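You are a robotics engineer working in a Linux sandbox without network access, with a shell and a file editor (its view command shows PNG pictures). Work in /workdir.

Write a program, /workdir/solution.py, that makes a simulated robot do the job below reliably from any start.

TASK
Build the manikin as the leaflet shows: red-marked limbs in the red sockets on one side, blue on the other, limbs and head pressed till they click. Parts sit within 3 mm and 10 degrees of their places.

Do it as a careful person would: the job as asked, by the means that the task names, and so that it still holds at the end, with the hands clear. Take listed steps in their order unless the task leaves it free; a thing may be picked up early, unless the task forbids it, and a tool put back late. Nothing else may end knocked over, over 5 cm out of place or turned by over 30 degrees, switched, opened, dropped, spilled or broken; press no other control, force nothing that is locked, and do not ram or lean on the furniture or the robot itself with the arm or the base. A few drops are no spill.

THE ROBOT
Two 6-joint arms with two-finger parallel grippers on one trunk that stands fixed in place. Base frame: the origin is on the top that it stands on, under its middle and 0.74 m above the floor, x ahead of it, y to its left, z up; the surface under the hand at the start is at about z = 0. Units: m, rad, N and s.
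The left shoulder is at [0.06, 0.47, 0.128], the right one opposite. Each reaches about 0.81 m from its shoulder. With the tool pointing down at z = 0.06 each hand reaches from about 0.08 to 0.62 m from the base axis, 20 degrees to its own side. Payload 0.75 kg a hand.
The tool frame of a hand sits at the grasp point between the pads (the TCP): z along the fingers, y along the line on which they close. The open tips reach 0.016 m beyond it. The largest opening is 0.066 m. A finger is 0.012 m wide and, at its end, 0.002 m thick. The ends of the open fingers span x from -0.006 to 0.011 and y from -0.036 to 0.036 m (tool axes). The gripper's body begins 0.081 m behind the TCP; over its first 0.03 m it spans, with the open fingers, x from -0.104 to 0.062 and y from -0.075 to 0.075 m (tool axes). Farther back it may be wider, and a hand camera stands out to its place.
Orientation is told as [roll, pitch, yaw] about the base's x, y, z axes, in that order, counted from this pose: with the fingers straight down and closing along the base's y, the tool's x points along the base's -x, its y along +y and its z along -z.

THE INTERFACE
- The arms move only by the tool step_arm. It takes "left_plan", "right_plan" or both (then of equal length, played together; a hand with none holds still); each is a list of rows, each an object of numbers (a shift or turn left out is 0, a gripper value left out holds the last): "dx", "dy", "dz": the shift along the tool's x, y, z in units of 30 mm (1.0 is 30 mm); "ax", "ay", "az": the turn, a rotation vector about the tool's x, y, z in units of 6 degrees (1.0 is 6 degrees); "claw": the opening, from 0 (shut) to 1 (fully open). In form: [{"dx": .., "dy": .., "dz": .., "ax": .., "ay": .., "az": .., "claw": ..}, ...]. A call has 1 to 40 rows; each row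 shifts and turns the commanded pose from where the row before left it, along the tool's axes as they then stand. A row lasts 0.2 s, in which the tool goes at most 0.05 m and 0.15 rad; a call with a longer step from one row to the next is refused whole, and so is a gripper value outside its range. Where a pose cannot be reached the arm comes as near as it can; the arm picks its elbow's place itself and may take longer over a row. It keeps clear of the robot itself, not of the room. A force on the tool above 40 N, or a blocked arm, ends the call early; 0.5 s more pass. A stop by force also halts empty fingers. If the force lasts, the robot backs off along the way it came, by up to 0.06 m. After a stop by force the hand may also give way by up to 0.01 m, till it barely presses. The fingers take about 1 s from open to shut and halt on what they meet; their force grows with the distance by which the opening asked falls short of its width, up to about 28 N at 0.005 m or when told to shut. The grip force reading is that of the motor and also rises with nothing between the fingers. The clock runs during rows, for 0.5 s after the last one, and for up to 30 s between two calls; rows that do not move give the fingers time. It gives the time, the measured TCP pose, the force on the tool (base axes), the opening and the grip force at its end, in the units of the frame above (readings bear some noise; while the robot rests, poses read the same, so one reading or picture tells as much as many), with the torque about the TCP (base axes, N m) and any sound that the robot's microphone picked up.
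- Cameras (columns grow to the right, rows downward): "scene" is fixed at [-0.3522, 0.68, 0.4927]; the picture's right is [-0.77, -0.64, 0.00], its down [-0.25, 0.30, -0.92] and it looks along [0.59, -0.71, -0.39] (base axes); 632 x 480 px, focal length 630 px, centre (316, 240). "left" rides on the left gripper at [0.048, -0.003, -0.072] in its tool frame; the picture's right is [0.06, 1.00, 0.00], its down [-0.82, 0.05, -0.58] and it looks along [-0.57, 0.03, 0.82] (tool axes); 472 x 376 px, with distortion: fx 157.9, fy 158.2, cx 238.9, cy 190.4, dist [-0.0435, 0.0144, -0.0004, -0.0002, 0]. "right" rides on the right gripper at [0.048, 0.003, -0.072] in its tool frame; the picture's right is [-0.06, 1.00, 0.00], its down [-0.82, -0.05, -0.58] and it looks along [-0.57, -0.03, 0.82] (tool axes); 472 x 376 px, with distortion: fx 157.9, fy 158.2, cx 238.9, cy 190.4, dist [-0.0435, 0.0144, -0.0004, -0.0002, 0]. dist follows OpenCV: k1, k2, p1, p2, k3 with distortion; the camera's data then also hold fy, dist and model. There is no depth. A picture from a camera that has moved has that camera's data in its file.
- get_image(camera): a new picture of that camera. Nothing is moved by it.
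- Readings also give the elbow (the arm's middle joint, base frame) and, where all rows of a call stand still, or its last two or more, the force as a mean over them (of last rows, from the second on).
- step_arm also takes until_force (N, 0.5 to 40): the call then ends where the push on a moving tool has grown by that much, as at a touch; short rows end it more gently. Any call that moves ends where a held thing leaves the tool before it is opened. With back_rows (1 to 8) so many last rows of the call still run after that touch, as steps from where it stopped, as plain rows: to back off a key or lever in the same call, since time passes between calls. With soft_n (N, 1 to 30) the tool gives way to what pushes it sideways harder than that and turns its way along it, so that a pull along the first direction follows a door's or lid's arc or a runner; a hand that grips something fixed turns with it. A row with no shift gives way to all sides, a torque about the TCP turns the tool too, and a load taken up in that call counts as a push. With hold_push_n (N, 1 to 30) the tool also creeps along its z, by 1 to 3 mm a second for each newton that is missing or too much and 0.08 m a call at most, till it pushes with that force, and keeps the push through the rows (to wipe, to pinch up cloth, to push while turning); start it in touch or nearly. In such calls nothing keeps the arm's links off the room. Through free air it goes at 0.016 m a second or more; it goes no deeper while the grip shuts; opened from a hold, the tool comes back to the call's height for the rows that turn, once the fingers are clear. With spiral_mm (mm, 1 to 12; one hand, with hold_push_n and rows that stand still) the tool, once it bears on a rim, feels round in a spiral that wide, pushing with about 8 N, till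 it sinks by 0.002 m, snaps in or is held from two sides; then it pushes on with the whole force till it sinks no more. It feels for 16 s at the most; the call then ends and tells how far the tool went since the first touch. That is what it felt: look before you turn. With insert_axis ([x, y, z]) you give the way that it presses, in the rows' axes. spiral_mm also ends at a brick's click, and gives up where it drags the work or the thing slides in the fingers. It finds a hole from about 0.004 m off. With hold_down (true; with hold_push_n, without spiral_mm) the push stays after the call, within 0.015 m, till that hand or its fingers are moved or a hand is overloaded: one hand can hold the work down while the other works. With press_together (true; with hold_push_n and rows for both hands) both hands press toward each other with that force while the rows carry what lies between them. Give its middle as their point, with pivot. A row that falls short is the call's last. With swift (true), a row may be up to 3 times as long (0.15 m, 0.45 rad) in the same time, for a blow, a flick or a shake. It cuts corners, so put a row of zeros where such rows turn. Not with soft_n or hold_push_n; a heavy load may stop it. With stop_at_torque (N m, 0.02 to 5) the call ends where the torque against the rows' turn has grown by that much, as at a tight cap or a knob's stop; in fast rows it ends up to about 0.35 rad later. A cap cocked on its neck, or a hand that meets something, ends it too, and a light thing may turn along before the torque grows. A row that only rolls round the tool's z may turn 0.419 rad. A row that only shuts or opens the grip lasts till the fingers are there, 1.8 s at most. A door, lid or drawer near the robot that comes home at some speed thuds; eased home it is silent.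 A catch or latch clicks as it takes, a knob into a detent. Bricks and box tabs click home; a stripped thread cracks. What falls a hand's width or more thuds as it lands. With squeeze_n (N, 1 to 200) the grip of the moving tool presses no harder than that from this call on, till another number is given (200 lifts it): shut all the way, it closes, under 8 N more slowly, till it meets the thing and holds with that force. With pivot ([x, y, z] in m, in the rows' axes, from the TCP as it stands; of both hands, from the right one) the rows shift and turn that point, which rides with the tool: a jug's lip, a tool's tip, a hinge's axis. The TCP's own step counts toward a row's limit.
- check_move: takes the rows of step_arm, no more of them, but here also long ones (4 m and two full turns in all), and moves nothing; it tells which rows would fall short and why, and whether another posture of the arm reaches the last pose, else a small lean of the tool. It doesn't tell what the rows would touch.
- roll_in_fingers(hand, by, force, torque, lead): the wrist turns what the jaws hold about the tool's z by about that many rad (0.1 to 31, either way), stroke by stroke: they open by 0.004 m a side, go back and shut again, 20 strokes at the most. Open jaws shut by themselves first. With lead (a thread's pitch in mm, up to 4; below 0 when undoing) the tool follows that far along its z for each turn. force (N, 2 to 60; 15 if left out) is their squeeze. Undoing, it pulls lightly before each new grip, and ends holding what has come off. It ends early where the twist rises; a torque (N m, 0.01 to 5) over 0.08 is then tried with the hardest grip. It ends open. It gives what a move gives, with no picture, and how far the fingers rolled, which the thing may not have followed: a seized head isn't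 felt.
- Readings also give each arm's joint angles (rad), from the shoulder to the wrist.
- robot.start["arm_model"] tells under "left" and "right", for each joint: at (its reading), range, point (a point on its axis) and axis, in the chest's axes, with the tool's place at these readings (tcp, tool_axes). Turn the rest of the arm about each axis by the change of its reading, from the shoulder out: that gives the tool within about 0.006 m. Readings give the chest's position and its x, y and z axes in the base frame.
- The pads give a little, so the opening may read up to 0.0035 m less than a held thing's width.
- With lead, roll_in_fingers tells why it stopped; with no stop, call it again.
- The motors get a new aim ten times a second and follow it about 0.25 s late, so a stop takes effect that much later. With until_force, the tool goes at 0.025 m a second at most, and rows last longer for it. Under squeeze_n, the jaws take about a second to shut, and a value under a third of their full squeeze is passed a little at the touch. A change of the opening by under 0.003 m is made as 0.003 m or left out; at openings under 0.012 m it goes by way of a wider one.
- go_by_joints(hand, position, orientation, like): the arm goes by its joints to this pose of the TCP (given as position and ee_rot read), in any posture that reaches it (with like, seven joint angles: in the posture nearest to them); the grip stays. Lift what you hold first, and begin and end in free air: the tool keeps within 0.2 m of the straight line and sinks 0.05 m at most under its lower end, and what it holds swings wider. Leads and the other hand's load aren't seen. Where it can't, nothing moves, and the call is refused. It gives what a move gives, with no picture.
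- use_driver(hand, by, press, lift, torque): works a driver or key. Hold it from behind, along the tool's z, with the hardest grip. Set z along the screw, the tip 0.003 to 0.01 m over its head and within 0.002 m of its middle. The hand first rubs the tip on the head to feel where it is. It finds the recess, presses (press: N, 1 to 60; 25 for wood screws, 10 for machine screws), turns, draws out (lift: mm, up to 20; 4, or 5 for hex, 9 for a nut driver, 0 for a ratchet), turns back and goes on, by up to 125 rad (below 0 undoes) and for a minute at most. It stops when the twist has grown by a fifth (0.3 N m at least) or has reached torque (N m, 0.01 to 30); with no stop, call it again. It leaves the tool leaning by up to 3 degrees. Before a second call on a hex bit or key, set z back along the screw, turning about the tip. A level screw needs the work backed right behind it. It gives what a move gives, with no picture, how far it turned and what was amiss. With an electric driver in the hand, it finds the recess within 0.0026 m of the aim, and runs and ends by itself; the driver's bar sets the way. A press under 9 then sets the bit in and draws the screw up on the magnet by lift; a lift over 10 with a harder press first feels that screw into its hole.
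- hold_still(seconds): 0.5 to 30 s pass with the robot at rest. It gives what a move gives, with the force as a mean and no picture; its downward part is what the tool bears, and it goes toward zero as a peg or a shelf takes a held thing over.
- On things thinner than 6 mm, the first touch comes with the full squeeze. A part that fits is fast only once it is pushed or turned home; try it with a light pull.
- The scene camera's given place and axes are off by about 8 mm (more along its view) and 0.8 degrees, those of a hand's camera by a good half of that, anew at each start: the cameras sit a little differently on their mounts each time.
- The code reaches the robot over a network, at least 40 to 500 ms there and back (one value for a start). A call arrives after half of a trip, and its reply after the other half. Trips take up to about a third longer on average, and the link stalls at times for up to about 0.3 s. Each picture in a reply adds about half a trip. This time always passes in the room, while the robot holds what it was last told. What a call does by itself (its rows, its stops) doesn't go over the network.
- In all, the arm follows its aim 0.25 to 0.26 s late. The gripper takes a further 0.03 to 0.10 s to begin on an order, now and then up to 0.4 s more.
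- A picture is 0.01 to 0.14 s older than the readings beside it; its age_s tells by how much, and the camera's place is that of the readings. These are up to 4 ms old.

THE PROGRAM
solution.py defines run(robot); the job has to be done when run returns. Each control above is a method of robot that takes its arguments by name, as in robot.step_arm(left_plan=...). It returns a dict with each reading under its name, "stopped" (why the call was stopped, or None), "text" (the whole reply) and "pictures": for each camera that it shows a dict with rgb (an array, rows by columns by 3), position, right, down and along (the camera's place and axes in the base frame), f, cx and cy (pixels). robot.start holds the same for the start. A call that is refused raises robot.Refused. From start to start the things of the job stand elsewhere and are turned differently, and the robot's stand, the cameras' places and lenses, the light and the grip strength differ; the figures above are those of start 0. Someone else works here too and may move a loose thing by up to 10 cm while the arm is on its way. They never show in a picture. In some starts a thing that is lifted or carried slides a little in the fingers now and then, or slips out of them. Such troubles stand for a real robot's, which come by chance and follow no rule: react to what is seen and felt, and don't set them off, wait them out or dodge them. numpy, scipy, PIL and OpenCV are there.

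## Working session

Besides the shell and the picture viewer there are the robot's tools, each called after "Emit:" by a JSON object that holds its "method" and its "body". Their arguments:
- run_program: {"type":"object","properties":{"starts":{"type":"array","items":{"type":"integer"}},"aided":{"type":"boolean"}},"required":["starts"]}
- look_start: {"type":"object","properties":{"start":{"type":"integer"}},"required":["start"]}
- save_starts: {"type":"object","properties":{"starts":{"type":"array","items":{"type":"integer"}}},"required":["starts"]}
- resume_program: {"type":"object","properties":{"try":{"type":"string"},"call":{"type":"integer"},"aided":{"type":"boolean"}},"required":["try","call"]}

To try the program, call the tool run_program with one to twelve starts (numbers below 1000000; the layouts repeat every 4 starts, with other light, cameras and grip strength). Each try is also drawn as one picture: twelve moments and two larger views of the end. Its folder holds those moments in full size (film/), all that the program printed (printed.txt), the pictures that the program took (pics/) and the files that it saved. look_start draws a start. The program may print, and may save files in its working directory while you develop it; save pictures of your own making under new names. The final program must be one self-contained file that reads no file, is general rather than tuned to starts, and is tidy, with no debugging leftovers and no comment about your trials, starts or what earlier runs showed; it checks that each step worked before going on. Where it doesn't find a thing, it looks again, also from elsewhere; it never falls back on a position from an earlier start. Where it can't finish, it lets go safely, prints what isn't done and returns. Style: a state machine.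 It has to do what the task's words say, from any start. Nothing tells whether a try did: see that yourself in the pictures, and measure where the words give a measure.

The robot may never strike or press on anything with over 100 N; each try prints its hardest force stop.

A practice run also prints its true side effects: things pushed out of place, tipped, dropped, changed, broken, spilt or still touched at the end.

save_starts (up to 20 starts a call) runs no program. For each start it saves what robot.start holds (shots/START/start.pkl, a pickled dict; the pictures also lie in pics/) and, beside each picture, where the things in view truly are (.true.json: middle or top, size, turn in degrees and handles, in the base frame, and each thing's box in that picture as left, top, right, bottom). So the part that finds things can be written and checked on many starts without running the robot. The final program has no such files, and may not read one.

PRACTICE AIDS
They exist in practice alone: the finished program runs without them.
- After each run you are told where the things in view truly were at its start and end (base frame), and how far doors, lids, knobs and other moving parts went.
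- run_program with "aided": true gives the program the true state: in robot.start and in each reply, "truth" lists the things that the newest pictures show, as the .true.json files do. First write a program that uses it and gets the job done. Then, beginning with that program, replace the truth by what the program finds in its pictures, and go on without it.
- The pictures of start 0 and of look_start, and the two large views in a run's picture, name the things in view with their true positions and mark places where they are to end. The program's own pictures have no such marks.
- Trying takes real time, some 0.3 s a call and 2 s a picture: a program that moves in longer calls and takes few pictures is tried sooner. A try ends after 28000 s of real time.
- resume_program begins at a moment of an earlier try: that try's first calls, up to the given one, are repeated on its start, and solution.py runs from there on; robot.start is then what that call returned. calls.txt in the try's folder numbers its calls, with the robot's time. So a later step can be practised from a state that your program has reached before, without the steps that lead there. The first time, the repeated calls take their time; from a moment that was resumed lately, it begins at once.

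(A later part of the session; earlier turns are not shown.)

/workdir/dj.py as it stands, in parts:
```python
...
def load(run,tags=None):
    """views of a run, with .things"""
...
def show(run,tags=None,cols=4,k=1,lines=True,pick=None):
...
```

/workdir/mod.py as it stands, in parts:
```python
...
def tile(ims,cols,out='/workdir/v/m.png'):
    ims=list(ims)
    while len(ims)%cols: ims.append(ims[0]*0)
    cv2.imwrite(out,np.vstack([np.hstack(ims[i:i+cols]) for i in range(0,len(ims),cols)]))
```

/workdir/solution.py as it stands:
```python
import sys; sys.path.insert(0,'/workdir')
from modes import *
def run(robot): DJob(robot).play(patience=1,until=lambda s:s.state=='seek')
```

Emit:
{"method": "run_program", "body": {"starts": [100,200,204,208,201,202,203,212], "aided": true}}

```text
start 100: the program ran to its end; ended at 288 s after 158 calls; force stops 0; side effects: none; picture: runs/052_start100/film.png
truly, at the start (base frame, m): manikin stand middle [0.22, 0.08, 0.149], turned -89.0 degrees; manikin pelvis middle [0.131, -0.045, 0.016], turned -117.0 degrees; manikin chest middle [0.04, 0.226, 0.029], turned -58.0 degrees; manikin neck middle [0.156, -0.145, 0.008], turned -112.0 degrees; straight manikin leg middle [0.27, 0.218, 0.084], turned -85.0 degrees; bent manikin leg middle [0.244, -0.094, 0.084], turned -91.0 degrees; raised manikin arm middle [0.261, 0.333, 0.15], turned -85.0 degrees; hanging manikin arm middle [0.235, -0.216, 0.07], turned -91.0 degrees; manikin head middle [0.047, -0.185, 0.02], turned -123.0 degrees; leaflet middle [0.485, 0.155, 0.133], turned -88.0 degrees; limb holder middle [0.242, -0.151, 0.053], turned -91.0 degrees; limb holder middle [0.268, 0.263, 0.053], turned -85.0 degrees
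truly, at the end (base frame, m): manikin stand middle [0.22, 0.08, 0.149], turned -89.0 degrees; manikin pelvis middle [0.131, -0.045, 0.016], turned -117.0 degrees; manikin waist ball middle [0.079, 0.071, 0.009], turned -81.0 degrees; manikin chest middle [0.04, 0.226, 0.029], turned -58.0 degrees; manikin neck middle [0.156, -0.145, 0.008], turned -112.0 degrees; straight manikin leg middle [0.27, 0.218, 0.084], turned -85.0 degrees; bent manikin leg middle [0.244, -0.094, 0.084], turned -91.0 degrees; raised manikin arm middle [0.261, 0.333, 0.15], turned -85.0 degrees; hanging manikin arm middle [0.235, -0.216, 0.07], turned -91.0 degrees; manikin head middle [0.047, -0.185, 0.02], turned -123.0 degrees; limb holder middle [0.268, 0.263, 0.053], turned -85.0 degrees; ink pad middle [0.065, -0.72, 0.147], turned -90.0 degrees; leaflet middle [0.485, 0.155, 0.133], turned -88.0 degrees

start 200: the program ran to its end; ended at 132 s after 78 calls; force stops 0; side effects: none; picture: runs/052_start200/film.png
truly, at the start (base frame, m): manikin stand middle [0.22, 0.08, 0.149], turned -89.0 degrees; manikin pelvis middle [0.131, -0.045, 0.016], turned -117.0 degrees; manikin waist ball middle [0.079, 0.071, 0.009], turned -81.0 degrees; manikin chest middle [0.04, 0.226, 0.029], turned -58.0 degrees; manikin neck middle [0.156, -0.145, 0.008], turned -112.0 degrees; straight manikin leg middle [0.27, 0.218, 0.084], turned -85.0 degrees; bent manikin leg middle [0.244, -0.094, 0.084], turned -91.0 degrees; raised manikin arm middle [0.261, 0.333, 0.15], turned -85.0 degrees; hanging manikin arm middle [0.235, -0.216, 0.07], turned -91.0 degrees; manikin head middle [0.047, -0.185, 0.02], turned -123.0 degrees; leaflet middle [0.485, 0.155, 0.133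], turned -88.0 degrees; limb holder middle [0.242, -0.151, 0.053], turned -91.0 degrees; limb holder middle [0.268, 0.263, 0.053], turned -85.0 degrees
truly, at the end (base frame, m): manikin stand middle [0.22, 0.08, 0.149], turned -89.0 degrees; manikin pelvis middle [0.131, -0.045, 0.016], turned -117.0 degrees; manikin waist ball middle [0.079, 0.071, 0.009], turned -81.0 degrees; manikin chest middle [0.04, 0.226, 0.029], turned -58.0 degrees; manikin neck middle [0.156, -0.145, 0.008], turned -112.0 degrees; straight manikin leg middle [0.27, 0.218, 0.084], turned -85.0 degrees; bent manikin leg middle [0.244, -0.094, 0.084], turned -91.0 degrees; raised manikin arm middle [0.261, 0.333, 0.15], turned -85.0 degrees; hanging manikin arm middle [0.235, -0.216, 0.07], turned -91.0 degrees; manikin head middle [0.047, -0.185, 0.02], turned -123.0 degrees; limb holder middle [0.268, 0.263, 0.053], turned -85.0 degrees; leaflet middle [0.485, 0.155, 0.133], turned -88.0 degrees

start 204: the program ran to its end; ended at 130 s after 78 calls; force stops 0; side effects: none; picture: runs/052_start204/film.png
truly, at the start (base frame, m): manikin stand middle [0.22, 0.08, 0.149], turned -89.0 degrees; manikin pelvis middle [0.131, -0.045, 0.016], turned -117.0 degrees; manikin waist ball middle [0.079, 0.071, 0.009], turned -81.0 degrees; manikin chest middle [0.04, 0.226, 0.029], turned -58.0 degrees; manikin neck middle [0.156, -0.145, 0.008], turned -112.0 degrees; straight manikin leg middle [0.27, 0.218, 0.084], turned -85.0 degrees; bent manikin leg middle [0.244, -0.094, 0.084], turned -91.0 degrees; raised manikin arm middle [0.261, 0.333, 0.15], turned -85.0 degrees; hanging manikin arm middle [0.235, -0.216, 0.07], turned -91.0 degrees; manikin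 head middle [0.047, -0.185, 0.02], turned -123.0 degrees; leaflet middle [0.485, 0.155, 0.133], turned -88.0 degrees; limb holder middle [0.242, -0.151, 0.053], turned -91.0 degrees; limb holder middle [0.268, 0.263, 0.053], turned -85.0 degrees
truly, at the end (base frame, m): manikin stand middle [0.22, 0.08, 0.149], turned -89.0 degrees; manikin pelvis middle [0.131, -0.045, 0.016], turned -117.0 degrees; manikin waist ball middle [0.079, 0.071, 0.009], turned -81.0 degrees; manikin chest middle [0.04, 0.226, 0.029], turned -58.0 degrees; manikin neck middle [0.156, -0.145, 0.008], turned -112.0 degrees; straight manikin leg middle [0.27, 0.218, 0.084], turned -85.0 degrees; bent manikin leg middle [0.244, -0.094, 0.084], turned -91.0 degrees; raised manikin arm middle [0.261, 0.333, 0.15], turned -85.0 degrees; hanging manikin arm middle [0.235, -0.216, 0.07], turned -91.0 degrees; manikin head middle [0.047, -0.185, 0.02], turned -123.0 degrees; limb holder middle [0.268, 0.263, 0.053], turned -85.0 degrees; leaflet middle [0.485, 0.155, 0.133], turned -88.0 degrees

start 208: the program ran to its end; ended at 134 s after 78 calls; force stops 0; side effects: none; picture: runs/052_start208/film.png
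truly, at the start (base frame, m): manikin stand middle [0.22, 0.08, 0.149], turned -89.0 degrees; manikin pelvis middle [0.131, -0.045, 0.016], turned -117.0 degrees; manikin chest middle [0.04, 0.226, 0.029], turned -58.0 degrees; manikin neck middle [0.156, -0.145, 0.008], turned -112.0 degrees; straight manikin leg middle [0.27, 0.218, 0.084], turned -85.0 degrees; bent manikin leg middle [0.244, -0.094, 0.084], turned -91.0 degrees; raised manikin arm middle [0.261, 0.333, 0.15], turned -85.0 degrees; hanging manikin arm middle [0.235, -0.216, 0.07], turned -91.0 degrees; manikin head middle [0.047, -0.185, 0.02], turned -123.0 degrees; leaflet middle [0.485, 0.155, 0.133], turned -88.0 degrees; limb holder middle [0.242, -0.151, 0.053], turned -91.0 degrees; limb holder middle [0.268, 0.263, 0.053], turned -85.0 degrees
truly, at the end (base frame, m): manikin stand middle [0.22, 0.08, 0.149], turned -89.0 degrees; manikin pelvis middle [0.131, -0.045, 0.016], turned -117.0 degrees; manikin waist ball middle [0.079, 0.071, 0.009], turned -81.0 degrees; manikin chest middle [0.04, 0.226, 0.029], turned -58.0 degrees; manikin neck middle [0.156, -0.145, 0.008], turned -112.0 degrees; straight manikin leg middle [0.27, 0.218, 0.084], turned -85.0 degrees; bent manikin leg middle [0.244, -0.094, 0.084], turned -91.0 degrees; raised manikin arm middle [0.261, 0.333, 0.15], turned -85.0 degrees; hanging manikin arm middle [0.235, -0.216, 0.07], turned -91.0 degrees; manikin head middle [0.047, -0.185, 0.02], turned -123.0 degrees; limb holder middle [0.268, 0.263, 0.053], turned -85.0 degrees; ink pad middle [0.065, -0.72, 0.147], turned -90.0 degrees; leaflet middle [0.485, 0.155, 0.133], turned -88.0 degrees

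start 201: the program ran to its end; ended at 157 s after 78 calls; force stops 0; side effects: none; picture: runs/052_start201/film.png
truly, at the start (base frame, m): manikin stand middle [0.299, 0.053, 0.149], turned -72.0 degrees; manikin pelvis middle [0.15, 0.027, 0.016], turned -83.0 degrees; manikin chest middle [0.039, 0.165, 0.029], turned -53.0 degrees; manikin neck middle [0.131, -0.047, 0.008], turned -103.0 degrees; straight manikin leg middle [0.332, 0.247, 0.084], turned -69.0 degrees; bent manikin leg middle [0.338, -0.088, 0.084], turned -121.0 degrees; raised manikin arm middle [0.293, 0.356, 0.15], turned -69.0 degrees; hanging manikin arm middle [0.267, -0.188, 0.07], turned -121.0 degrees; manikin head middle [0.048, -0.128, 0.02], turned -117.0 degrees; limb holder middle [0.306, -0.135, 0.053], turned -121.0 degrees; leaflet middle [0.532, 0.031, 0.133], turned -88.0 degrees; limb holder middle [0.318, 0.29, 0.053], turned -69.0 degrees
truly, at the end (base frame, m): manikin stand middle [0.299, 0.053, 0.149], turned -72.0 degrees; manikin pelvis middle [0.15, 0.027, 0.016], turned -83.0 degrees; manikin waist ball middle [0.071, 0.064, 0.009], turned -104.0 degrees; manikin chest middle [0.039, 0.165, 0.029], turned -53.0 degrees; manikin neck middle [0.131, -0.047, 0.008], turned -103.0 degrees; straight manikin leg middle [0.332, 0.247, 0.084], turned -69.0 degrees; bent manikin leg middle [0.338, -0.088, 0.084], turned -121.0 degrees; raised manikin arm middle [0.293, 0.356, 0.15], turned -69.0 degrees; hanging manikin arm middle [0.267, -0.188, 0.07], turned -121.0 degrees; manikin head middle [0.048, -0.128, 0.02], turned -117.0 degrees; limb holder middle [0.318, 0.29, 0.053], turned -69.0 degrees

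start 202: the program ran to its end; ended at 139 s after 77 calls; force stops 0; side effects: none; picture: runs/052_start202/film.png
truly, at the start (base frame, m): manikin stand middle [0.24, -0.018, 0.149], turned -97.0 degrees; manikin pelvis middle [0.111, -0.026, 0.016], turned -107.0 degrees; manikin waist ball middle [0.105, 0.062, 0.009], turned -103.0 degrees; manikin chest middle [0.016, 0.186, 0.029], turned -102.0 degrees; manikin neck middle [0.025, -0.164, 0.008], turned -94.0 degrees; straight manikin leg middle [0.206, 0.203, 0.084], turned -107.0 degrees; bent manikin leg middle [0.232, -0.179, 0.084], turned -103.0 degrees; raised manikin arm middle [0.242, 0.313, 0.15], turned -107.0 degrees; hanging manikin arm middle [0.197, -0.297, 0.07], turned -103.0 degrees; manikin head middle [0.032, -0.23, 0.02], turned -91.0 degrees; limb holder middle [0.222, 0.245, 0.053], turned -107.0 degrees; limb holder middle [0.218, -0.235, 0.053], turned -103.0 degrees; leaflet middle [0.443, 0.067, 0.133], turned -92.0 degrees
truly, at the end (base frame, m): manikin stand middle [0.24, -0.018, 0.149], turned -97.0 degrees; manikin pelvis middle [0.111, -0.026, 0.016], turned -107.0 degrees; manikin waist ball middle [0.105, 0.062, 0.009], turned -103.0 degrees; manikin chest middle [0.016, 0.186, 0.029], turned -102.0 degrees; manikin neck middle [0.025, -0.164, 0.008], turned -94.0 degrees; straight manikin leg middle [0.206, 0.203, 0.084], turned -107.0 degrees; bent manikin leg middle [0.232, -0.179, 0.084], turned -103.0 degrees; raised manikin arm middle [0.242, 0.313, 0.15], turned -107.0 degrees; hanging manikin arm middle [0.197, -0.297, 0.07], turned -103.0 degrees; manikin head middle [0.032, -0.23, 0.02], turned -91.0 degrees; limb holder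 middle [0.222, 0.245, 0.053], turned -107.0 degrees; limb holder middle [0.218, -0.235, 0.053], turned -103.0 degrees

start 203: the program ran to its end; ended at 137 s after 78 calls; force stops 0; side effects: none; picture: runs/052_start203/film.png
truly, at the start (base frame, m): manikin stand middle [0.282, 0.024, 0.149], turned -93.0 degrees; manikin pelvis middle [0.166, -0.008, 0.016], turned -77.0 degrees; manikin waist ball middle [0.108, 0.078, 0.009], turned -115.0 degrees; manikin chest middle [0.154, 0.269, 0.029], turned -79.0 degrees; manikin neck middle [0.164, -0.104, 0.008], turned -115.0 degrees; straight manikin leg middle [0.316, 0.171, 0.084], turned -56.0 degrees; bent manikin leg middle [0.287, -0.147, 0.084], turned -114.0 degrees; raised manikin arm middle [0.254, 0.268, 0.15], turned -56.0 degrees; hanging manikin arm middle [0.231, -0.256, 0.07], turned -114.0 degrees; manikin head middle [0.152, -0.272, 0.02], turned -74.0 degrees; leaflet middle [0.509, 0.065, 0.133], turned -87.0 degrees; limb holder middle [0.293, 0.209, 0.053], turned -56.0 degrees; limb holder middle [0.262, -0.198, 0.053], turned -114.0 degrees
truly, at the end (base frame, m): manikin stand middle [0.282, 0.024, 0.149], turned -93.0 degrees; manikin pelvis middle [0.166, -0.008, 0.016], turned -77.0 degrees; manikin waist ball middle [0.108, 0.078, 0.009], turned -115.0 degrees; manikin chest middle [0.154, 0.269, 0.029], turned -79.0 degrees; manikin neck middle [0.164, -0.104, 0.008], turned -115.0 degrees; straight manikin leg middle [0.316, 0.171, 0.084], turned -56.0 degrees; bent manikin leg middle [0.287, -0.147, 0.084], turned -114.0 degrees; raised manikin arm middle [0.254, 0.268, 0.15], turned -56.0 degrees; hanging manikin arm middle [0.231,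 -0.256, 0.07], turned -114.0 degrees; manikin head middle [0.152, -0.272, 0.02], turned -74.0 degrees; limb holder middle [0.293, 0.209, 0.053], turned -56.0 degrees; limb holder middle [0.262, -0.198, 0.053], turned -114.0 degrees

start 212: the program ran to its end; ended at 168 s after 78 calls; force stops 0; side effects: none; picture: runs/052_start212/film.png
truly, at the start (base frame, m): manikin stand middle [0.22, 0.08, 0.149], turned -89.0 degrees; manikin pelvis middle [0.131, -0.045, 0.016], turned -117.0 degrees; manikin waist ball middle [0.079, 0.071, 0.009], turned -81.0 degrees; manikin chest middle [0.04, 0.226, 0.029], turned -58.0 degrees; manikin neck middle [0.156, -0.145, 0.008], turned -112.0 degrees; straight manikin leg middle [0.27, 0.218, 0.084], turned -85.0 degrees; bent manikin leg middle [0.244, -0.094, 0.084], turned -91.0 degrees; raised manikin arm middle [0.261, 0.333, 0.15], turned -85.0 degrees; hanging manikin arm middle [0.235, -0.216, 0.07], turned -91.0 degrees; manikin head middle [0.047, -0.185, 0.02], turned -123.0 degrees; leaflet middle [0.485, 0.155, 0.133], turned -88.0 degrees; limb holder middle [0.242, -0.151, 0.053], turned -91.0 degrees; limb holder middle [0.268, 0.263, 0.053], turned -85.0 degrees
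truly, at the end (base frame, m): manikin stand middle [0.22, 0.08, 0.149], turned -89.0 degrees; manikin pelvis middle [0.131, -0.045, 0.016], turned -117.0 degrees; manikin waist ball middle [0.079, 0.071, 0.009], turned -81.0 degrees; manikin chest middle [0.04, 0.226, 0.029], turned -58.0 degrees; manikin neck middle [0.156, -0.145, 0.008], turned -112.0 degrees; straight manikin leg middle [0.27, 0.218, 0.084], turned -85.0 degrees; bent manikin leg middle [0.244, -0.094, 0.084], turned -91.0 degrees; raised manikin arm middle [0.261, 0.333, 0.15], turned -85.0 degrees; hanging manikin arm middle [0.235, -0.216, 0.07], turned -91.0 degrees; manikin head middle [0.047, -0.185, 0.02], turned -123.0 degrees; limb holder middle [0.268, 0.263, 0.053], turned -85.0 degrees; leaflet middle [0.485, 0.155, 0.133], turned -88.0 degrees
```

```bash
cd /workdir && cp solution_v4.py solution.py; for s in 100 200 204; do echo == $s; cat runs/052_start$s/out.txt; done
```

```text
== 100
#0 begin  t0 real0  
#2 survey  t5 real3  
   found leaflet vs truth [0.3 -2.2 -0.6] yaw -0 tilt 0.0/0
   found stand vs truth [1.4 -0.8 -0. ] yaw -0 tilt 0.0/0
   found red holder vs truth [-268.  -263. -1000.5] yaw 85 tilt 0.0/0
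   found blue holder vs truth [0. 0.1 0.5] yaw -0 tilt 0.0/0
   found chest vs truth [1.3 0.5 -0. ] yaw -0 tilt 0.0/0
   found pelvis vs truth [0.8 -0.5 0.2] yaw -0 tilt 0.0/0
   found waist vs truth [0.4 -0.1 0.2] yaw 81 tilt 0.0/0
   found head vs truth [0.5 1.1 0.3] yaw 123 tilt 0.0/0
   found neck vs truth [0.7 -0.2 -0.3] yaw 112 tilt 0.0/0
TROUBLE #78 survey None not found: red holder
  truth None
Trouble: not found: red holder
#81 survey  t138 real139  
   found leaflet vs truth [1.2 -1.9 -0.5] yaw -0 tilt 0.0/0
   found stand vs truth [1.5 -0.3 0.1] yaw -0 tilt 0.0/0
   found red holder vs truth [-268.  -263. -1000.5] yaw 85 tilt 0.0/0
   found blue holder vs truth [0.1 0.2 1. ] yaw -0 tilt 0.0/0
   found chest vs truth [1.6 0.2 -0. ] yaw -0 tilt 0.0/0
   found pelvis vs truth [1. -0.3 0.2] yaw -0 tilt 0.0/0
   found waist vs truth [0.8 0. 0.4] yaw 81 tilt 0.0/0
   found head vs truth [0.7 1.1 0.5] yaw 123 tilt 0.0/0
   found neck vs truth [0.8 -0.1 -0.1] yaw 112 tilt 0.0/0
TROUBLE #155 survey None not found: red holder
  truth None
END [] []
== 200
#0 begin  t0 real0  
#2 survey  t5 real3  
   found leaflet vs truth [0.8 -2.2 -0.4] yaw -0 tilt 0.0/0
   found stand vs truth [0.9 -0.4 0.2] yaw -0 tilt 0.0/0
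   found red holder vs truth [1.4 -0.2 0.8] yaw 0 tilt 0.0/0
   found blue holder vs truth [0.9 0.5 0.4] yaw -0 tilt 0.0/0
   found chest vs truth [1.4 0.7 0. ] yaw 0 tilt 0.0/0
   found pelvis vs truth [0.9 0.1 0.3] yaw -0 tilt 0.0/0
   found waist vs truth [0.8 0.6 0.2] yaw 81 tilt 0.0/0
   found head vs truth [1.2 1.6 0.4] yaw 123 tilt 0.0/0
   found neck vs truth [1.8 0.7 -0.2] yaw 112 tilt 0.0/0
#78 seek  t132 real148  
END [] []
== 204
#0 begin  t0 real0  
#2 survey  t4 real3  
   found leaflet vs truth [1.9 -2. -0.4] yaw -0 tilt 0.0/0
   found stand vs truth [1.4 -0.4 0.1] yaw -0 tilt 0.0/0
   found red holder vs truth [2.1 -0.2 0.8] yaw 0 tilt 0.0/0
   found blue holder vs truth [0.8 0.2 0.7] yaw -0 tilt 0.0/0
   found chest vs truth [1.7 0.7 0.1] yaw 1 tilt 0.0/0
   found pelvis vs truth [0.9 -0.2 0.3] yaw -1 tilt 0.0/0
   found waist vs truth [0.7 0.2 0.4] yaw 81 tilt 0.0/0
   found head vs truth [1. 1. 0.5] yaw 124 tilt 0.0/0
   found neck vs truth [1.2 0.4 -0.2] yaw 112 tilt 0.0/0
#78 seek  t130 real145  
END [] []
```

```bash
cd /workdir && export OMP_NUM_THREADS=1 && python -c "
from dj import *
V=load('052_start100')
print(list(V))
print([v.rig.cast for v in list(V.values())[::12]])
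show('052_start100',list(V)[:12],cols=4,lines=False)
"
```

```text
[7, 10, 13, 16, 19, 22, 25, 28, 31, 34, 37, 40, 44, 47, 50, 53, 56, 59, 62, 65, 68, 71, 74, 77, 79, 80, 84, 87, 90, 93, 96, 99, 102, 105, 108, 111, 114, 117, 121, 124, 127, 130, 133, 136, 139, 142, 145, 148, 151, 154, 156, 157]
[array([0.07, 0.06]), array([-0.02,  0.01]), array([0.07, 0.06]), array([0.07, 0.06]), array([-0.02,  0.01])]
```

View /workdir/v/m.png

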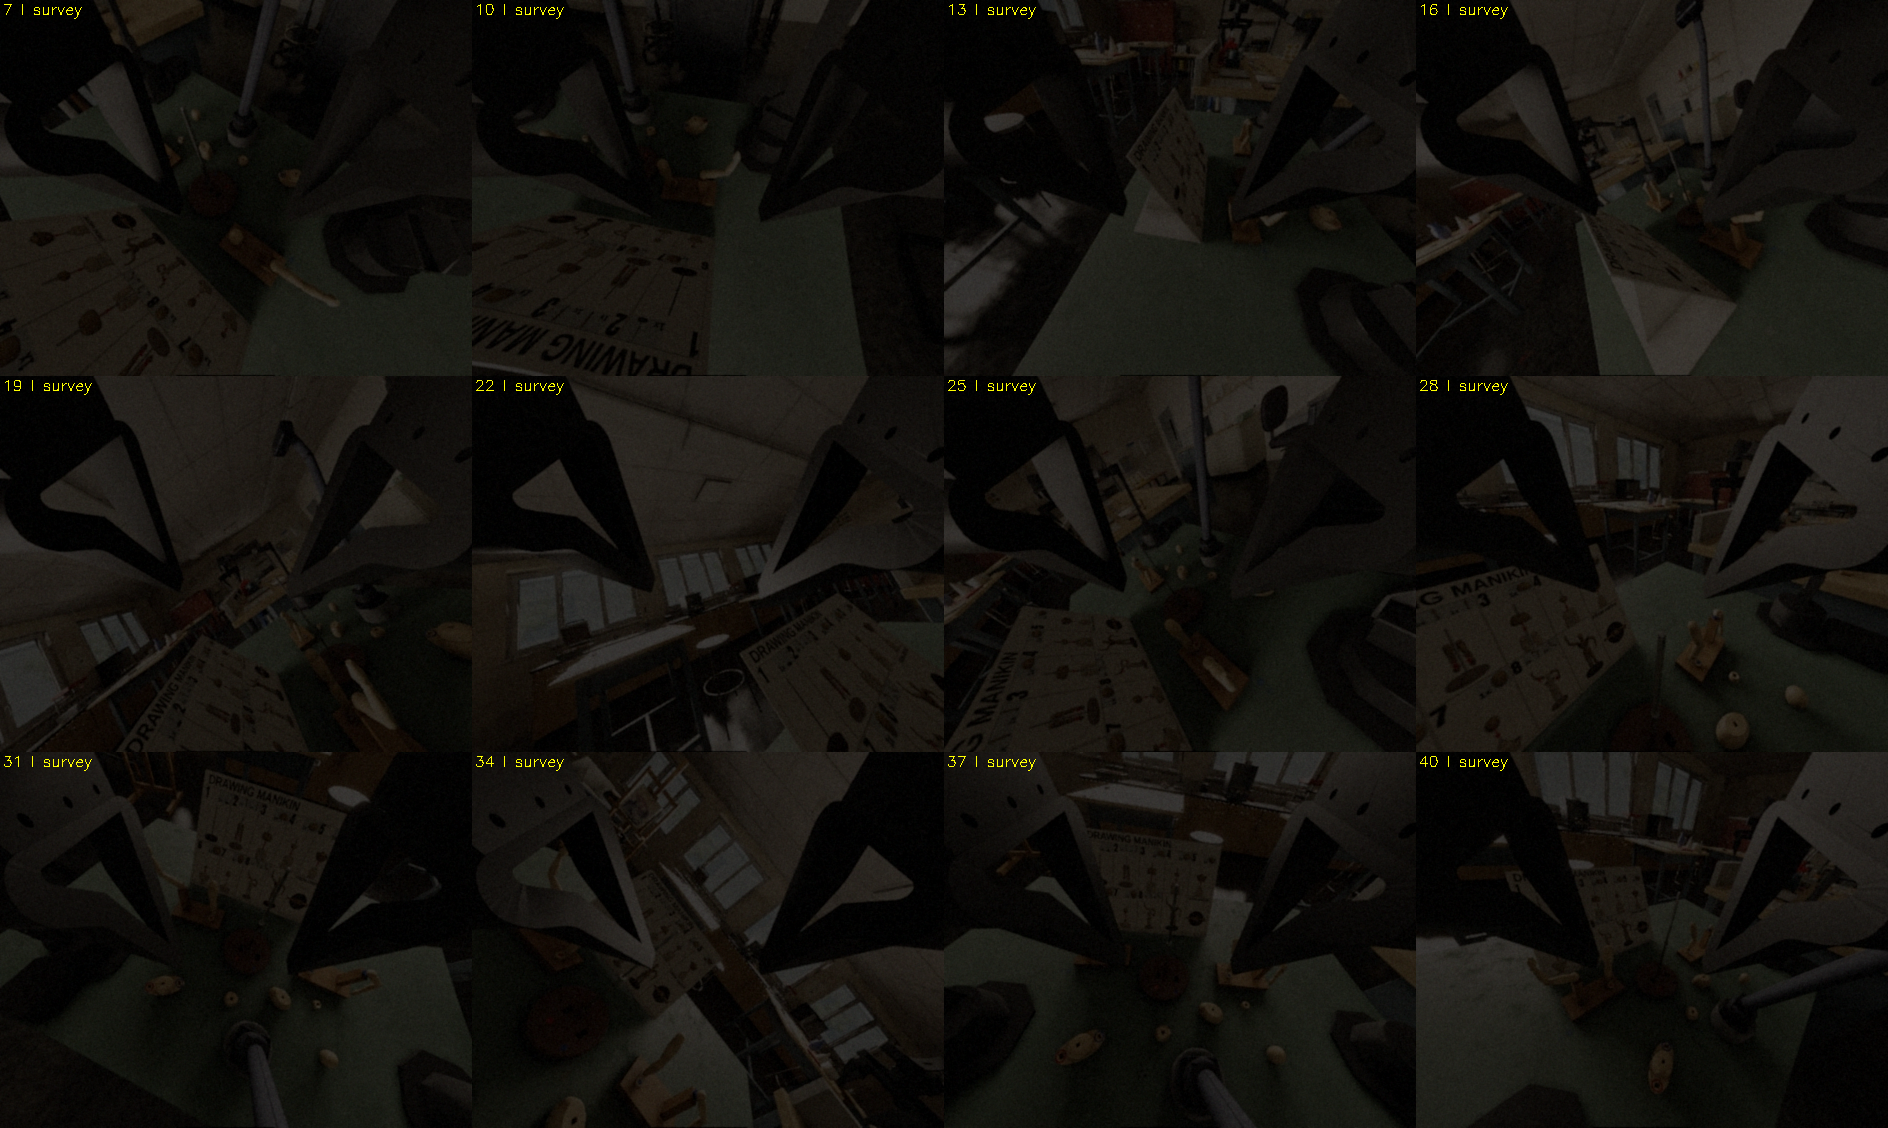

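```bash
cd /workdir && export OMP_NUM_THREADS=1 && ls shots | wc -l && cat > br.py <<'E'
import glob,cv2,numpy as np,re,sys
rows=[]
for d in sorted(glob.glob('runs/05*_start*/pics')+glob.glob('shots/*/pics')):
    for side in('left','right'):
        fs=sorted(glob.glob(f'{d}/*_{side}.png'))[:13]
        if not fs: continue
        ims=[cv2.imread(f) for f in fs]; ims=[i for i in ims if i is not None]
        if not ims: continue
        top=np.array([np.quantile(i.reshape(-1,3),.999,axis=0)[::-1] for i in ims])
        rows.append((top.max(0).mean(),d,side,len(ims),top.max(0),np.mean(ims),np.quantile(ims,.01)))
for r in sorted(rows,key=lambda r:r[0])[:int(sys.argv[1])]: print(r[1],r[2],r[3],r[4],'mean %.0f low %.0f'%r[5:])
print(len(rows))
E
python br.py 30
```

```text
21
runs/051_start100/pics left 13 [60. 57. 52.] mean 16 low 0
runs/052_start100/pics left 13 [60.529 57.    52.   ] mean 16 low 0
shots/5/pics left 1 [214. 210. 201.] mean 88 low 18
shots/17/pics left 1 [224.    214.529 191.   ] mean 86 low 20
shots/17/pics right 1 [215. 211. 209.] mean 76 low 13
shots/3/pics right 1 [222. 224. 226.] mean 81 low 12
shots/1/pics right 1 [255. 225. 207.] mean 80 low 13
shots/18/pics right 1 [231. 232. 233.] mean 78 low 13
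shots/83/pics right 1 [246. 231. 222.] mean 86 low 16
shots/16/pics left 1 [248. 239. 224.] mean 94 low 18
shots/0/pics right 1 [241. 236. 237.] mean 90 low 14
shots/7/pics left 1 [245. 237. 236.] mean 86 low 17
shots/83/pics left 1 [249. 239. 234.] mean 94 low 18
shots/12/pics right 1 [228. 243. 252.] mean 99 low 23
shots/15/pics right 1 [229. 245. 251.] mean 93 low 19
shots/9/pics left 1 [254. 249. 226.] mean 108 low 27
runs/050_start91/pics right 13 [244. 245. 243.] mean 92 low 15
shots/2/pics left 1 [241. 247. 249.] mean 94 low 20
shots/14/pics left 1 [249. 249. 245.] mean 94 low 18
shots/13/pics left 1 [250. 251. 247.] mean 98 low 22
shots/1/pics left 1 [255. 255. 241.] mean 100 low 23
runs/052_start200/pics left 13 [255. 251. 246.] mean 97 low 17
shots/4/pics right 1 [248. 251. 254.] mean 115 low 22
shots/8/pics left 1 [253. 251. 249.] mean 93 low 20
shots/19/pics left 1 [255. 252. 247.] mean 98 low 19
shots/0/pics left 1 [250. 251. 255.] mean 90 low 16
shots/13/pics right 1 [255. 255. 249.] mean 106 low 23
runs/051_start93/pics left 13 [250. 255. 255.] mean 100 low 17
shots/15/pics left 1 [255. 255. 251.] mean 106 low 24
shots/4/pics left 1 [255. 255. 252.] mean 108 low 23
90
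```

Emit:
{"method": "save_starts", "body": {"starts": [300,301,302,303,304,305,306,307,308,309,310,311,312,313,314,315,316,317,318,319]}}

```text
shots/300: start.pkl, pics/000_scene.true.json, pics/000_right.true.json, pics/000_left.true.json
shots/301: start.pkl, pics/000_scene.true.json, pics/000_right.true.json, pics/000_left.true.json
shots/302: start.pkl, pics/000_scene.true.json, pics/000_right.true.json, pics/000_left.true.json
shots/303: start.pkl, pics/000_scene.true.json, pics/000_right.true.json, pics/000_left.true.json
shots/304: start.pkl, pics/000_scene.true.json, pics/000_right.true.json, pics/000_left.true.json
shots/305: start.pkl, pics/000_scene.true.json, pics/000_right.true.json, pics/000_left.true.json
shots/306: start.pkl, pics/000_scene.true.json, pics/000_right.true.json, pics/000_left.true.json
shots/307: start.pkl, pics/000_scene.true.json, pics/000_right.true.json, pics/000_left.true.json
shots/308: start.pkl, pics/000_scene.true.json, pics/000_right.true.json, pics/000_left.true.json
shots/309: start.pkl, pics/000_scene.true.json, pics/000_right.true.json, pics/000_left.true.json
shots/310: start.pkl, pics/000_scene.true.json, pics/000_right.true.json, pics/000_left.true.json
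shots/311: start.pkl, pics/000_scene.true.json, pics/000_right.true.json, pics/000_left.true.json
shots/312: start.pkl, pics/000_scene.true.json, pics/000_right.true.json, pics/000_left.true.json
shots/313: start.pkl, pics/000_scene.true.json, pics/000_right.true.json, pics/000_left.true.json
shots/314: start.pkl, pics/000_scene.true.json, pics/000_right.true.json, pics/000_left.true.json
shots/315: start.pkl, pics/000_scene.true.json, pics/000_right.true.json, pics/000_left.true.json
shots/316: start.pkl, pics/000_scene.true.json, pics/000_right.true.json, pics/000_left.true.json
shots/317: start.pkl, pics/000_scene.true.json, pics/000_right.true.json, pics/000_left.true.json
shots/318: start.pkl, pics/000_scene.true.json, pics/000_right.true.json, pics/000_left.true.json
shots/319: start.pkl, pics/000_scene.true.json, pics/000_right.true.json, pics/000_left.true.json
```

```bash
cd /workdir; df -h . | tail -1; du -sh shots/300; ls shots/300 shots/300/pics
```

```text
/dev/vda        252G  4.5G   77G   6% /
2.9M	shots/300
shots/300:
pics
start.pkl

shots/300/pics:
000_left.json
000_left.png
000_left.true.json
000_right.json
000_right.png
000_right.true.json
000_scene.json
000_scene.png
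000_scene.true.json
```

Emit:
{"method": "save_starts", "body": {"starts": [320,321,322,323,324,325,326,327,328,329,330,331,332,333,334,335,336,337,338,339]}}

```text
shots/320: start.pkl, pics/000_scene.true.json, pics/000_right.true.json, pics/000_left.true.json
shots/321: start.pkl, pics/000_scene.true.json, pics/000_right.true.json, pics/000_left.true.json
shots/322: start.pkl, pics/000_scene.true.json, pics/000_right.true.json, pics/000_left.true.json
shots/323: start.pkl, pics/000_scene.true.json, pics/000_right.true.json, pics/000_left.true.json
shots/324: start.pkl, pics/000_scene.true.json, pics/000_right.true.json, pics/000_left.true.json
shots/325: start.pkl, pics/000_scene.true.json, pics/000_right.true.json, pics/000_left.true.json
shots/326: start.pkl, pics/000_scene.true.json, pics/000_right.true.json, pics/000_left.true.json
shots/327: start.pkl, pics/000_scene.true.json, pics/000_right.true.json, pics/000_left.true.json
shots/328: start.pkl, pics/000_scene.true.json, pics/000_right.true.json, pics/000_left.true.json
shots/329: start.pkl, pics/000_scene.true.json, pics/000_right.true.json, pics/000_left.true.json
shots/330: start.pkl, pics/000_scene.true.json, pics/000_right.true.json, pics/000_left.true.json
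shots/331: start.pkl, pics/000_scene.true.json, pics/000_right.true.json, pics/000_left.true.json
shots/332: start.pkl, pics/000_scene.true.json, pics/000_right.true.json, pics/000_left.true.json
shots/333: start.pkl, pics/000_scene.true.json, pics/000_right.true.json, pics/000_left.true.json
shots/334: start.pkl, pics/000_scene.true.json, pics/000_right.true.json, pics/000_left.true.json
shots/335: start.pkl, pics/000_scene.true.json, pics/000_right.true.json, pics/000_left.true.json
shots/336: start.pkl, pics/000_scene.true.json, pics/000_right.true.json, pics/000_left.true.json
shots/337: start.pkl, pics/000_scene.true.json, pics/000_right.true.json, pics/000_left.true.json
shots/338: start.pkl, pics/000_scene.true.json, pics/000_right.true.json, pics/000_left.true.json
shots/339: start.pkl, pics/000_scene.true.json, pics/000_right.true.json, pics/000_left.true.json
```

Emit:
{"method": "save_starts", "body": {"starts": [340,341,342,343,344,345,346,347,348,349,350,351,352,353,354,355,356,357,358,359]}}

```text
shots/340: start.pkl, pics/000_scene.true.json, pics/000_right.true.json, pics/000_left.true.json
shots/341: start.pkl, pics/000_scene.true.json, pics/000_right.true.json, pics/000_left.true.json
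shots/342: start.pkl, pics/000_scene.true.json, pics/000_right.true.json, pics/000_left.true.json
shots/343: start.pkl, pics/000_scene.true.json, pics/000_right.true.json, pics/000_left.true.json
shots/344: start.pkl, pics/000_scene.true.json, pics/000_right.true.json, pics/000_left.true.json
shots/345: start.pkl, pics/000_scene.true.json, pics/000_right.true.json, pics/000_left.true.json
shots/346: start.pkl, pics/000_scene.true.json, pics/000_right.true.json, pics/000_left.true.json
shots/347: start.pkl, pics/000_scene.true.json, pics/000_right.true.json, pics/000_left.true.json
shots/348: start.pkl, pics/000_scene.true.json, pics/000_right.true.json, pics/000_left.true.json
shots/349: start.pkl, pics/000_scene.true.json, pics/000_right.true.json, pics/000_left.true.json
shots/350: start.pkl, pics/000_scene.true.json, pics/000_right.true.json, pics/000_left.true.json
shots/351: start.pkl, pics/000_scene.true.json, pics/000_right.true.json, pics/000_left.true.json
shots/352: start.pkl, pics/000_scene.true.json, pics/000_right.true.json, pics/000_left.true.json
shots/353: start.pkl, pics/000_scene.true.json, pics/000_right.true.json, pics/000_left.true.json
shots/354: start.pkl, pics/000_scene.true.json, pics/000_right.true.json, pics/000_left.true.json
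shots/355: start.pkl, pics/000_scene.true.json, pics/000_right.true.json, pics/000_left.true.json
shots/356: start.pkl, pics/000_scene.true.json, pics/000_right.true.json, pics/000_left.true.json
shots/357: start.pkl, pics/000_scene.true.json, pics/000_right.true.json, pics/000_left.true.json
shots/358: start.pkl, pics/000_scene.true.json, pics/000_right.true.json, pics/000_left.true.json
shots/359: start.pkl, pics/000_scene.true.json, pics/000_right.true.json, pics/000_left.true.json
```

Emit:
{"method": "save_starts", "body": {"starts": [360,361,362,363,364,365,366,367,368,369,370,371,372,373,374,375,376,377,378,379]}}

```text
shots/360: start.pkl, pics/000_scene.true.json, pics/000_right.true.json, pics/000_left.true.json
shots/361: start.pkl, pics/000_scene.true.json, pics/000_right.true.json, pics/000_left.true.json
shots/362: start.pkl, pics/000_scene.true.json, pics/000_right.true.json, pics/000_left.true.json
shots/363: start.pkl, pics/000_scene.true.json, pics/000_right.true.json, pics/000_left.true.json
shots/364: start.pkl, pics/000_scene.true.json, pics/000_right.true.json, pics/000_left.true.json
shots/365: start.pkl, pics/000_scene.true.json, pics/000_right.true.json, pics/000_left.true.json
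shots/366: start.pkl, pics/000_scene.true.json, pics/000_right.true.json, pics/000_left.true.json
shots/367: start.pkl, pics/000_scene.true.json, pics/000_right.true.json, pics/000_left.true.json
shots/368: start.pkl, pics/000_scene.true.json, pics/000_right.true.json, pics/000_left.true.json
shots/369: start.pkl, pics/000_scene.true.json, pics/000_right.true.json, pics/000_left.true.json
shots/370: start.pkl, pics/000_scene.true.json, pics/000_right.true.json, pics/000_left.true.json
shots/371: start.pkl, pics/000_scene.true.json, pics/000_right.true.json, pics/000_left.true.json
shots/372: start.pkl, pics/000_scene.true.json, pics/000_right.true.json, pics/000_left.true.json
shots/373: start.pkl, pics/000_scene.true.json, pics/000_right.true.json, pics/000_left.true.json
shots/374: start.pkl, pics/000_scene.true.json, pics/000_right.true.json, pics/000_left.true.json
shots/375: start.pkl, pics/000_scene.true.json, pics/000_right.true.json, pics/000_left.true.json
shots/376: start.pkl, pics/000_scene.true.json, pics/000_right.true.json, pics/000_left.true.json
shots/377: start.pkl, pics/000_scene.true.json, pics/000_right.true.json, pics/000_left.true.json
shots/378: start.pkl, pics/000_scene.true.json, pics/000_right.true.json, pics/000_left.true.json
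shots/379: start.pkl, pics/000_scene.true.json, pics/000_right.true.json, pics/000_left.true.json
```

Emit:
{"method": "save_starts", "body": {"starts": [380,381,382,383,384,385,386,387,388,389,390,391,392,393,394,395,396,397,398,399]}}

```text
shots/380: start.pkl, pics/000_scene.true.json, pics/000_right.true.json, pics/000_left.true.json
shots/381: start.pkl, pics/000_scene.true.json, pics/000_right.true.json, pics/000_left.true.json
shots/382: start.pkl, pics/000_scene.true.json, pics/000_right.true.json, pics/000_left.true.json
shots/383: start.pkl, pics/000_scene.true.json, pics/000_right.true.json, pics/000_left.true.json
shots/384: start.pkl, pics/000_scene.true.json, pics/000_right.true.json, pics/000_left.true.json
shots/385: start.pkl, pics/000_scene.true.json, pics/000_right.true.json, pics/000_left.true.json
shots/386: start.pkl, pics/000_scene.true.json, pics/000_right.true.json, pics/000_left.true.json
shots/387: start.pkl, pics/000_scene.true.json, pics/000_right.true.json, pics/000_left.true.json
shots/388: start.pkl, pics/000_scene.true.json, pics/000_right.true.json, pics/000_left.true.json
shots/389: start.pkl, pics/000_scene.true.json, pics/000_right.true.json, pics/000_left.true.json
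shots/390: start.pkl, pics/000_scene.true.json, pics/000_right.true.json, pics/000_left.true.json
shots/391: start.pkl, pics/000_scene.true.json, pics/000_right.true.json, pics/000_left.true.json
shots/392: start.pkl, pics/000_scene.true.json, pics/000_right.true.json, pics/000_left.true.json
shots/393: start.pkl, pics/000_scene.true.json, pics/000_right.true.json, pics/000_left.true.json
shots/394: start.pkl, pics/000_scene.true.json, pics/000_right.true.json, pics/000_left.true.json
shots/395: start.pkl, pics/000_scene.true.json, pics/000_right.true.json, pics/000_left.true.json
shots/396: start.pkl, pics/000_scene.true.json, pics/000_right.true.json, pics/000_left.true.json
shots/397: start.pkl, pics/000_scene.true.json, pics/000_right.true.json, pics/000_left.true.json
shots/398: start.pkl, pics/000_scene.true.json, pics/000_right.true.json, pics/000_left.true.json
shots/399: start.pkl, pics/000_scene.true.json, pics/000_right.true.json, pics/000_left.true.json
```

```bash
cd /workdir && export OMP_NUM_THREADS=1 && cat > br2.py <<'E'
import glob,cv2,numpy as np,re,sys
rows=[]
for f in sorted(glob.glob('shots/*/pics/000_*.png')+glob.glob('runs/05[012]_start*/pics/000_*.png')):
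    im=cv2.imread(f)
    if im is None: continue
    im=im[...,::-1].astype(np.float32); g=im.mean(2)
    noise=np.median(np.abs(g-cv2.GaussianBlur(g,(0,0),1.5)))
    gr=lambda s:np.quantile(np.hypot(*np.gradient(cv2.GaussianBlur(g,(0,0),s) if s else g)),.995)
    m=im.reshape(-1,3).mean(0)
    rows.append(dict(f=f,mean=g.mean(),top=np.quantile(g,.999),low=np.quantile(g,.01),noise=noise/g.mean()*100,sharp=gr(0)/gr(1.5),rg=np.log(m[0]/m[1]),gb=np.log(m[1]/m[2]),sat=(im.max(2)>250).mean(),col=np.std(np.log((im[...,0]+10)/(im[...,2]+10)))))
for kind in('hand','scene'):
  R=[r for r in rows if ('scene' in r['f'])==(kind=='scene')]; print(kind,len(R))
  for k in list(R[0])[1:]:
    S=sorted(R,key=lambda r:r[k]); t=lambda r:'%s%s:%.2f'%(re.findall(r'(\d+)/pics',r['f'])[0],r['f'].split('_')[-1][0],r[k])
    print(' ',k,*map(t,S[:5]),'| med %.2f |'%S[len(S)//2][k],*map(t,S[-4:]))
E
python br2.py
```

```text
hand 290
  mean 100l:14.97 100l:14.97 321l:71.05 17r:76.06 384l:76.12 | med 100.08 | 2r:123.74 98r:127.73 374r:135.90 322r:140.81
  top 100l:47.67 100l:47.67 389l:196.00 321l:199.33 376l:200.00 | med 252.67 | 6r:255.00 7r:255.00 8r:255.00 9r:255.00
  low 100l:0.00 100l:0.00 321l:8.33 320r:12.00 352r:12.00 | med 21.33 | 374r:31.00 322l:32.00 322r:32.33 337l:35.00
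  noise 336r:0.65 372l:0.66 340r:0.66 200r:0.67 364r:0.67 | med 1.08 | 302r:2.28 18r:2.36 100l:7.90 100l:7.90
  sharp 370r:1.55 360l:1.59 208l:1.59 317r:1.59 355l:1.60 | med 2.09 | 86l:2.75 99l:2.81 363l:2.83 89l:2.83
  rg 332r:-0.10 368r:-0.09 318r:-0.09 379r:-0.09 367l:-0.08 | med 0.01 | 100l:0.14 100l:0.14 1r:0.15 381r:0.24
  gb 379r:0.03 391r:0.05 318r:0.06 90l:0.06 9r:0.06 | med 0.13 | 381r:0.25 1r:0.26 100l:0.33 100l:0.33
  sat 91r:0.00 100l:0.00 93l:0.00 96r:0.00 98l:0.00 | med 0.01 | 16r:0.04 98r:0.05 322r:0.06 374r:0.09
  col 362l:0.09 346l:0.10 322l:0.10 382l:0.11 302l:0.11 | med 0.17 | 307r:0.19 395r:0.19 100l:0.19 100l:0.19
scene 145
  mean 86s:83.09 355s:83.15 88s:84.05 3s:84.25 354s:85.49 | med 102.35 | 10s:124.86 201s:126.35 96s:129.20 390s:131.21
  top 87s:225.33 364s:228.33 354s:231.33 99s:232.00 341s:232.67 | med 254.67 | 5s:255.00 6s:255.00 7s:255.00 9s:255.00
  low 349s:1.53 319s:2.33 9s:2.67 355s:3.33 329s:5.00 | med 17.33 | 12s:27.00 310s:27.00 348s:27.00 312s:27.33
  noise 344s:0.96 8s:1.04 317s:1.06 369s:1.07 204s:1.09 | med 1.66 | 355s:2.57 395s:2.74 354s:2.83 3s:3.09
  sharp 383s:2.06 85s:2.14 1s:2.16 348s:2.17 201s:2.19 | med 2.57 | 212s:3.25 9s:3.31 202s:3.38 301s:3.40
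  rg 93s:-0.11 316s:-0.10 212s:-0.09 367s:-0.08 301s:-0.07 | med 0.01 | 98s:0.08 382s:0.09 96s:0.11 325s:0.11
  gb 320s:0.04 212s:0.04 93s:0.04 367s:0.04 16s:0.04 | med 0.11 | 1s:0.15 308s:0.16 97s:0.18 14s:0.19
  sat 87s:0.00 99s:0.00 14s:0.00 94s:0.00 341s:0.00 | med 0.01 | 390s:0.07 382s:0.08 10s:0.11 96s:0.12
  col 12s:0.12 312s:0.12 201s:0.12 344s:0.12 4s:0.12 | med 0.15 | 10s:0.21 323s:0.22 3s:0.22 98s:0.22
```

```bash
cd /workdir && export OMP_NUM_THREADS=1 && python -c "
import cv2,numpy as np
from mod import tile
ims=[]
for t in '100l 100L 100r 321l 381r 374r 322r 379r 370r 362l 1r 332r'.split():
    s,k=t[:-1],{'l':'left','r':'right'}[t[-1].lower()]
    im=cv2.imread(f'shots/{s}/pics/000_{k}.png' if s!='100' else f'runs/052_start100/pics/000_{k}.png')
    if t[-1]=='L': im=np.clip(im*4.6+20,0,255).astype(np.uint8)
    im=np.ascontiguousarray(im[::-1,::-1]); cv2.putText(im,t,(2,14),0,.5,(0,255,255),1); ims.append(im)
tile(ims,4)
"
```

```text
(no output)
```

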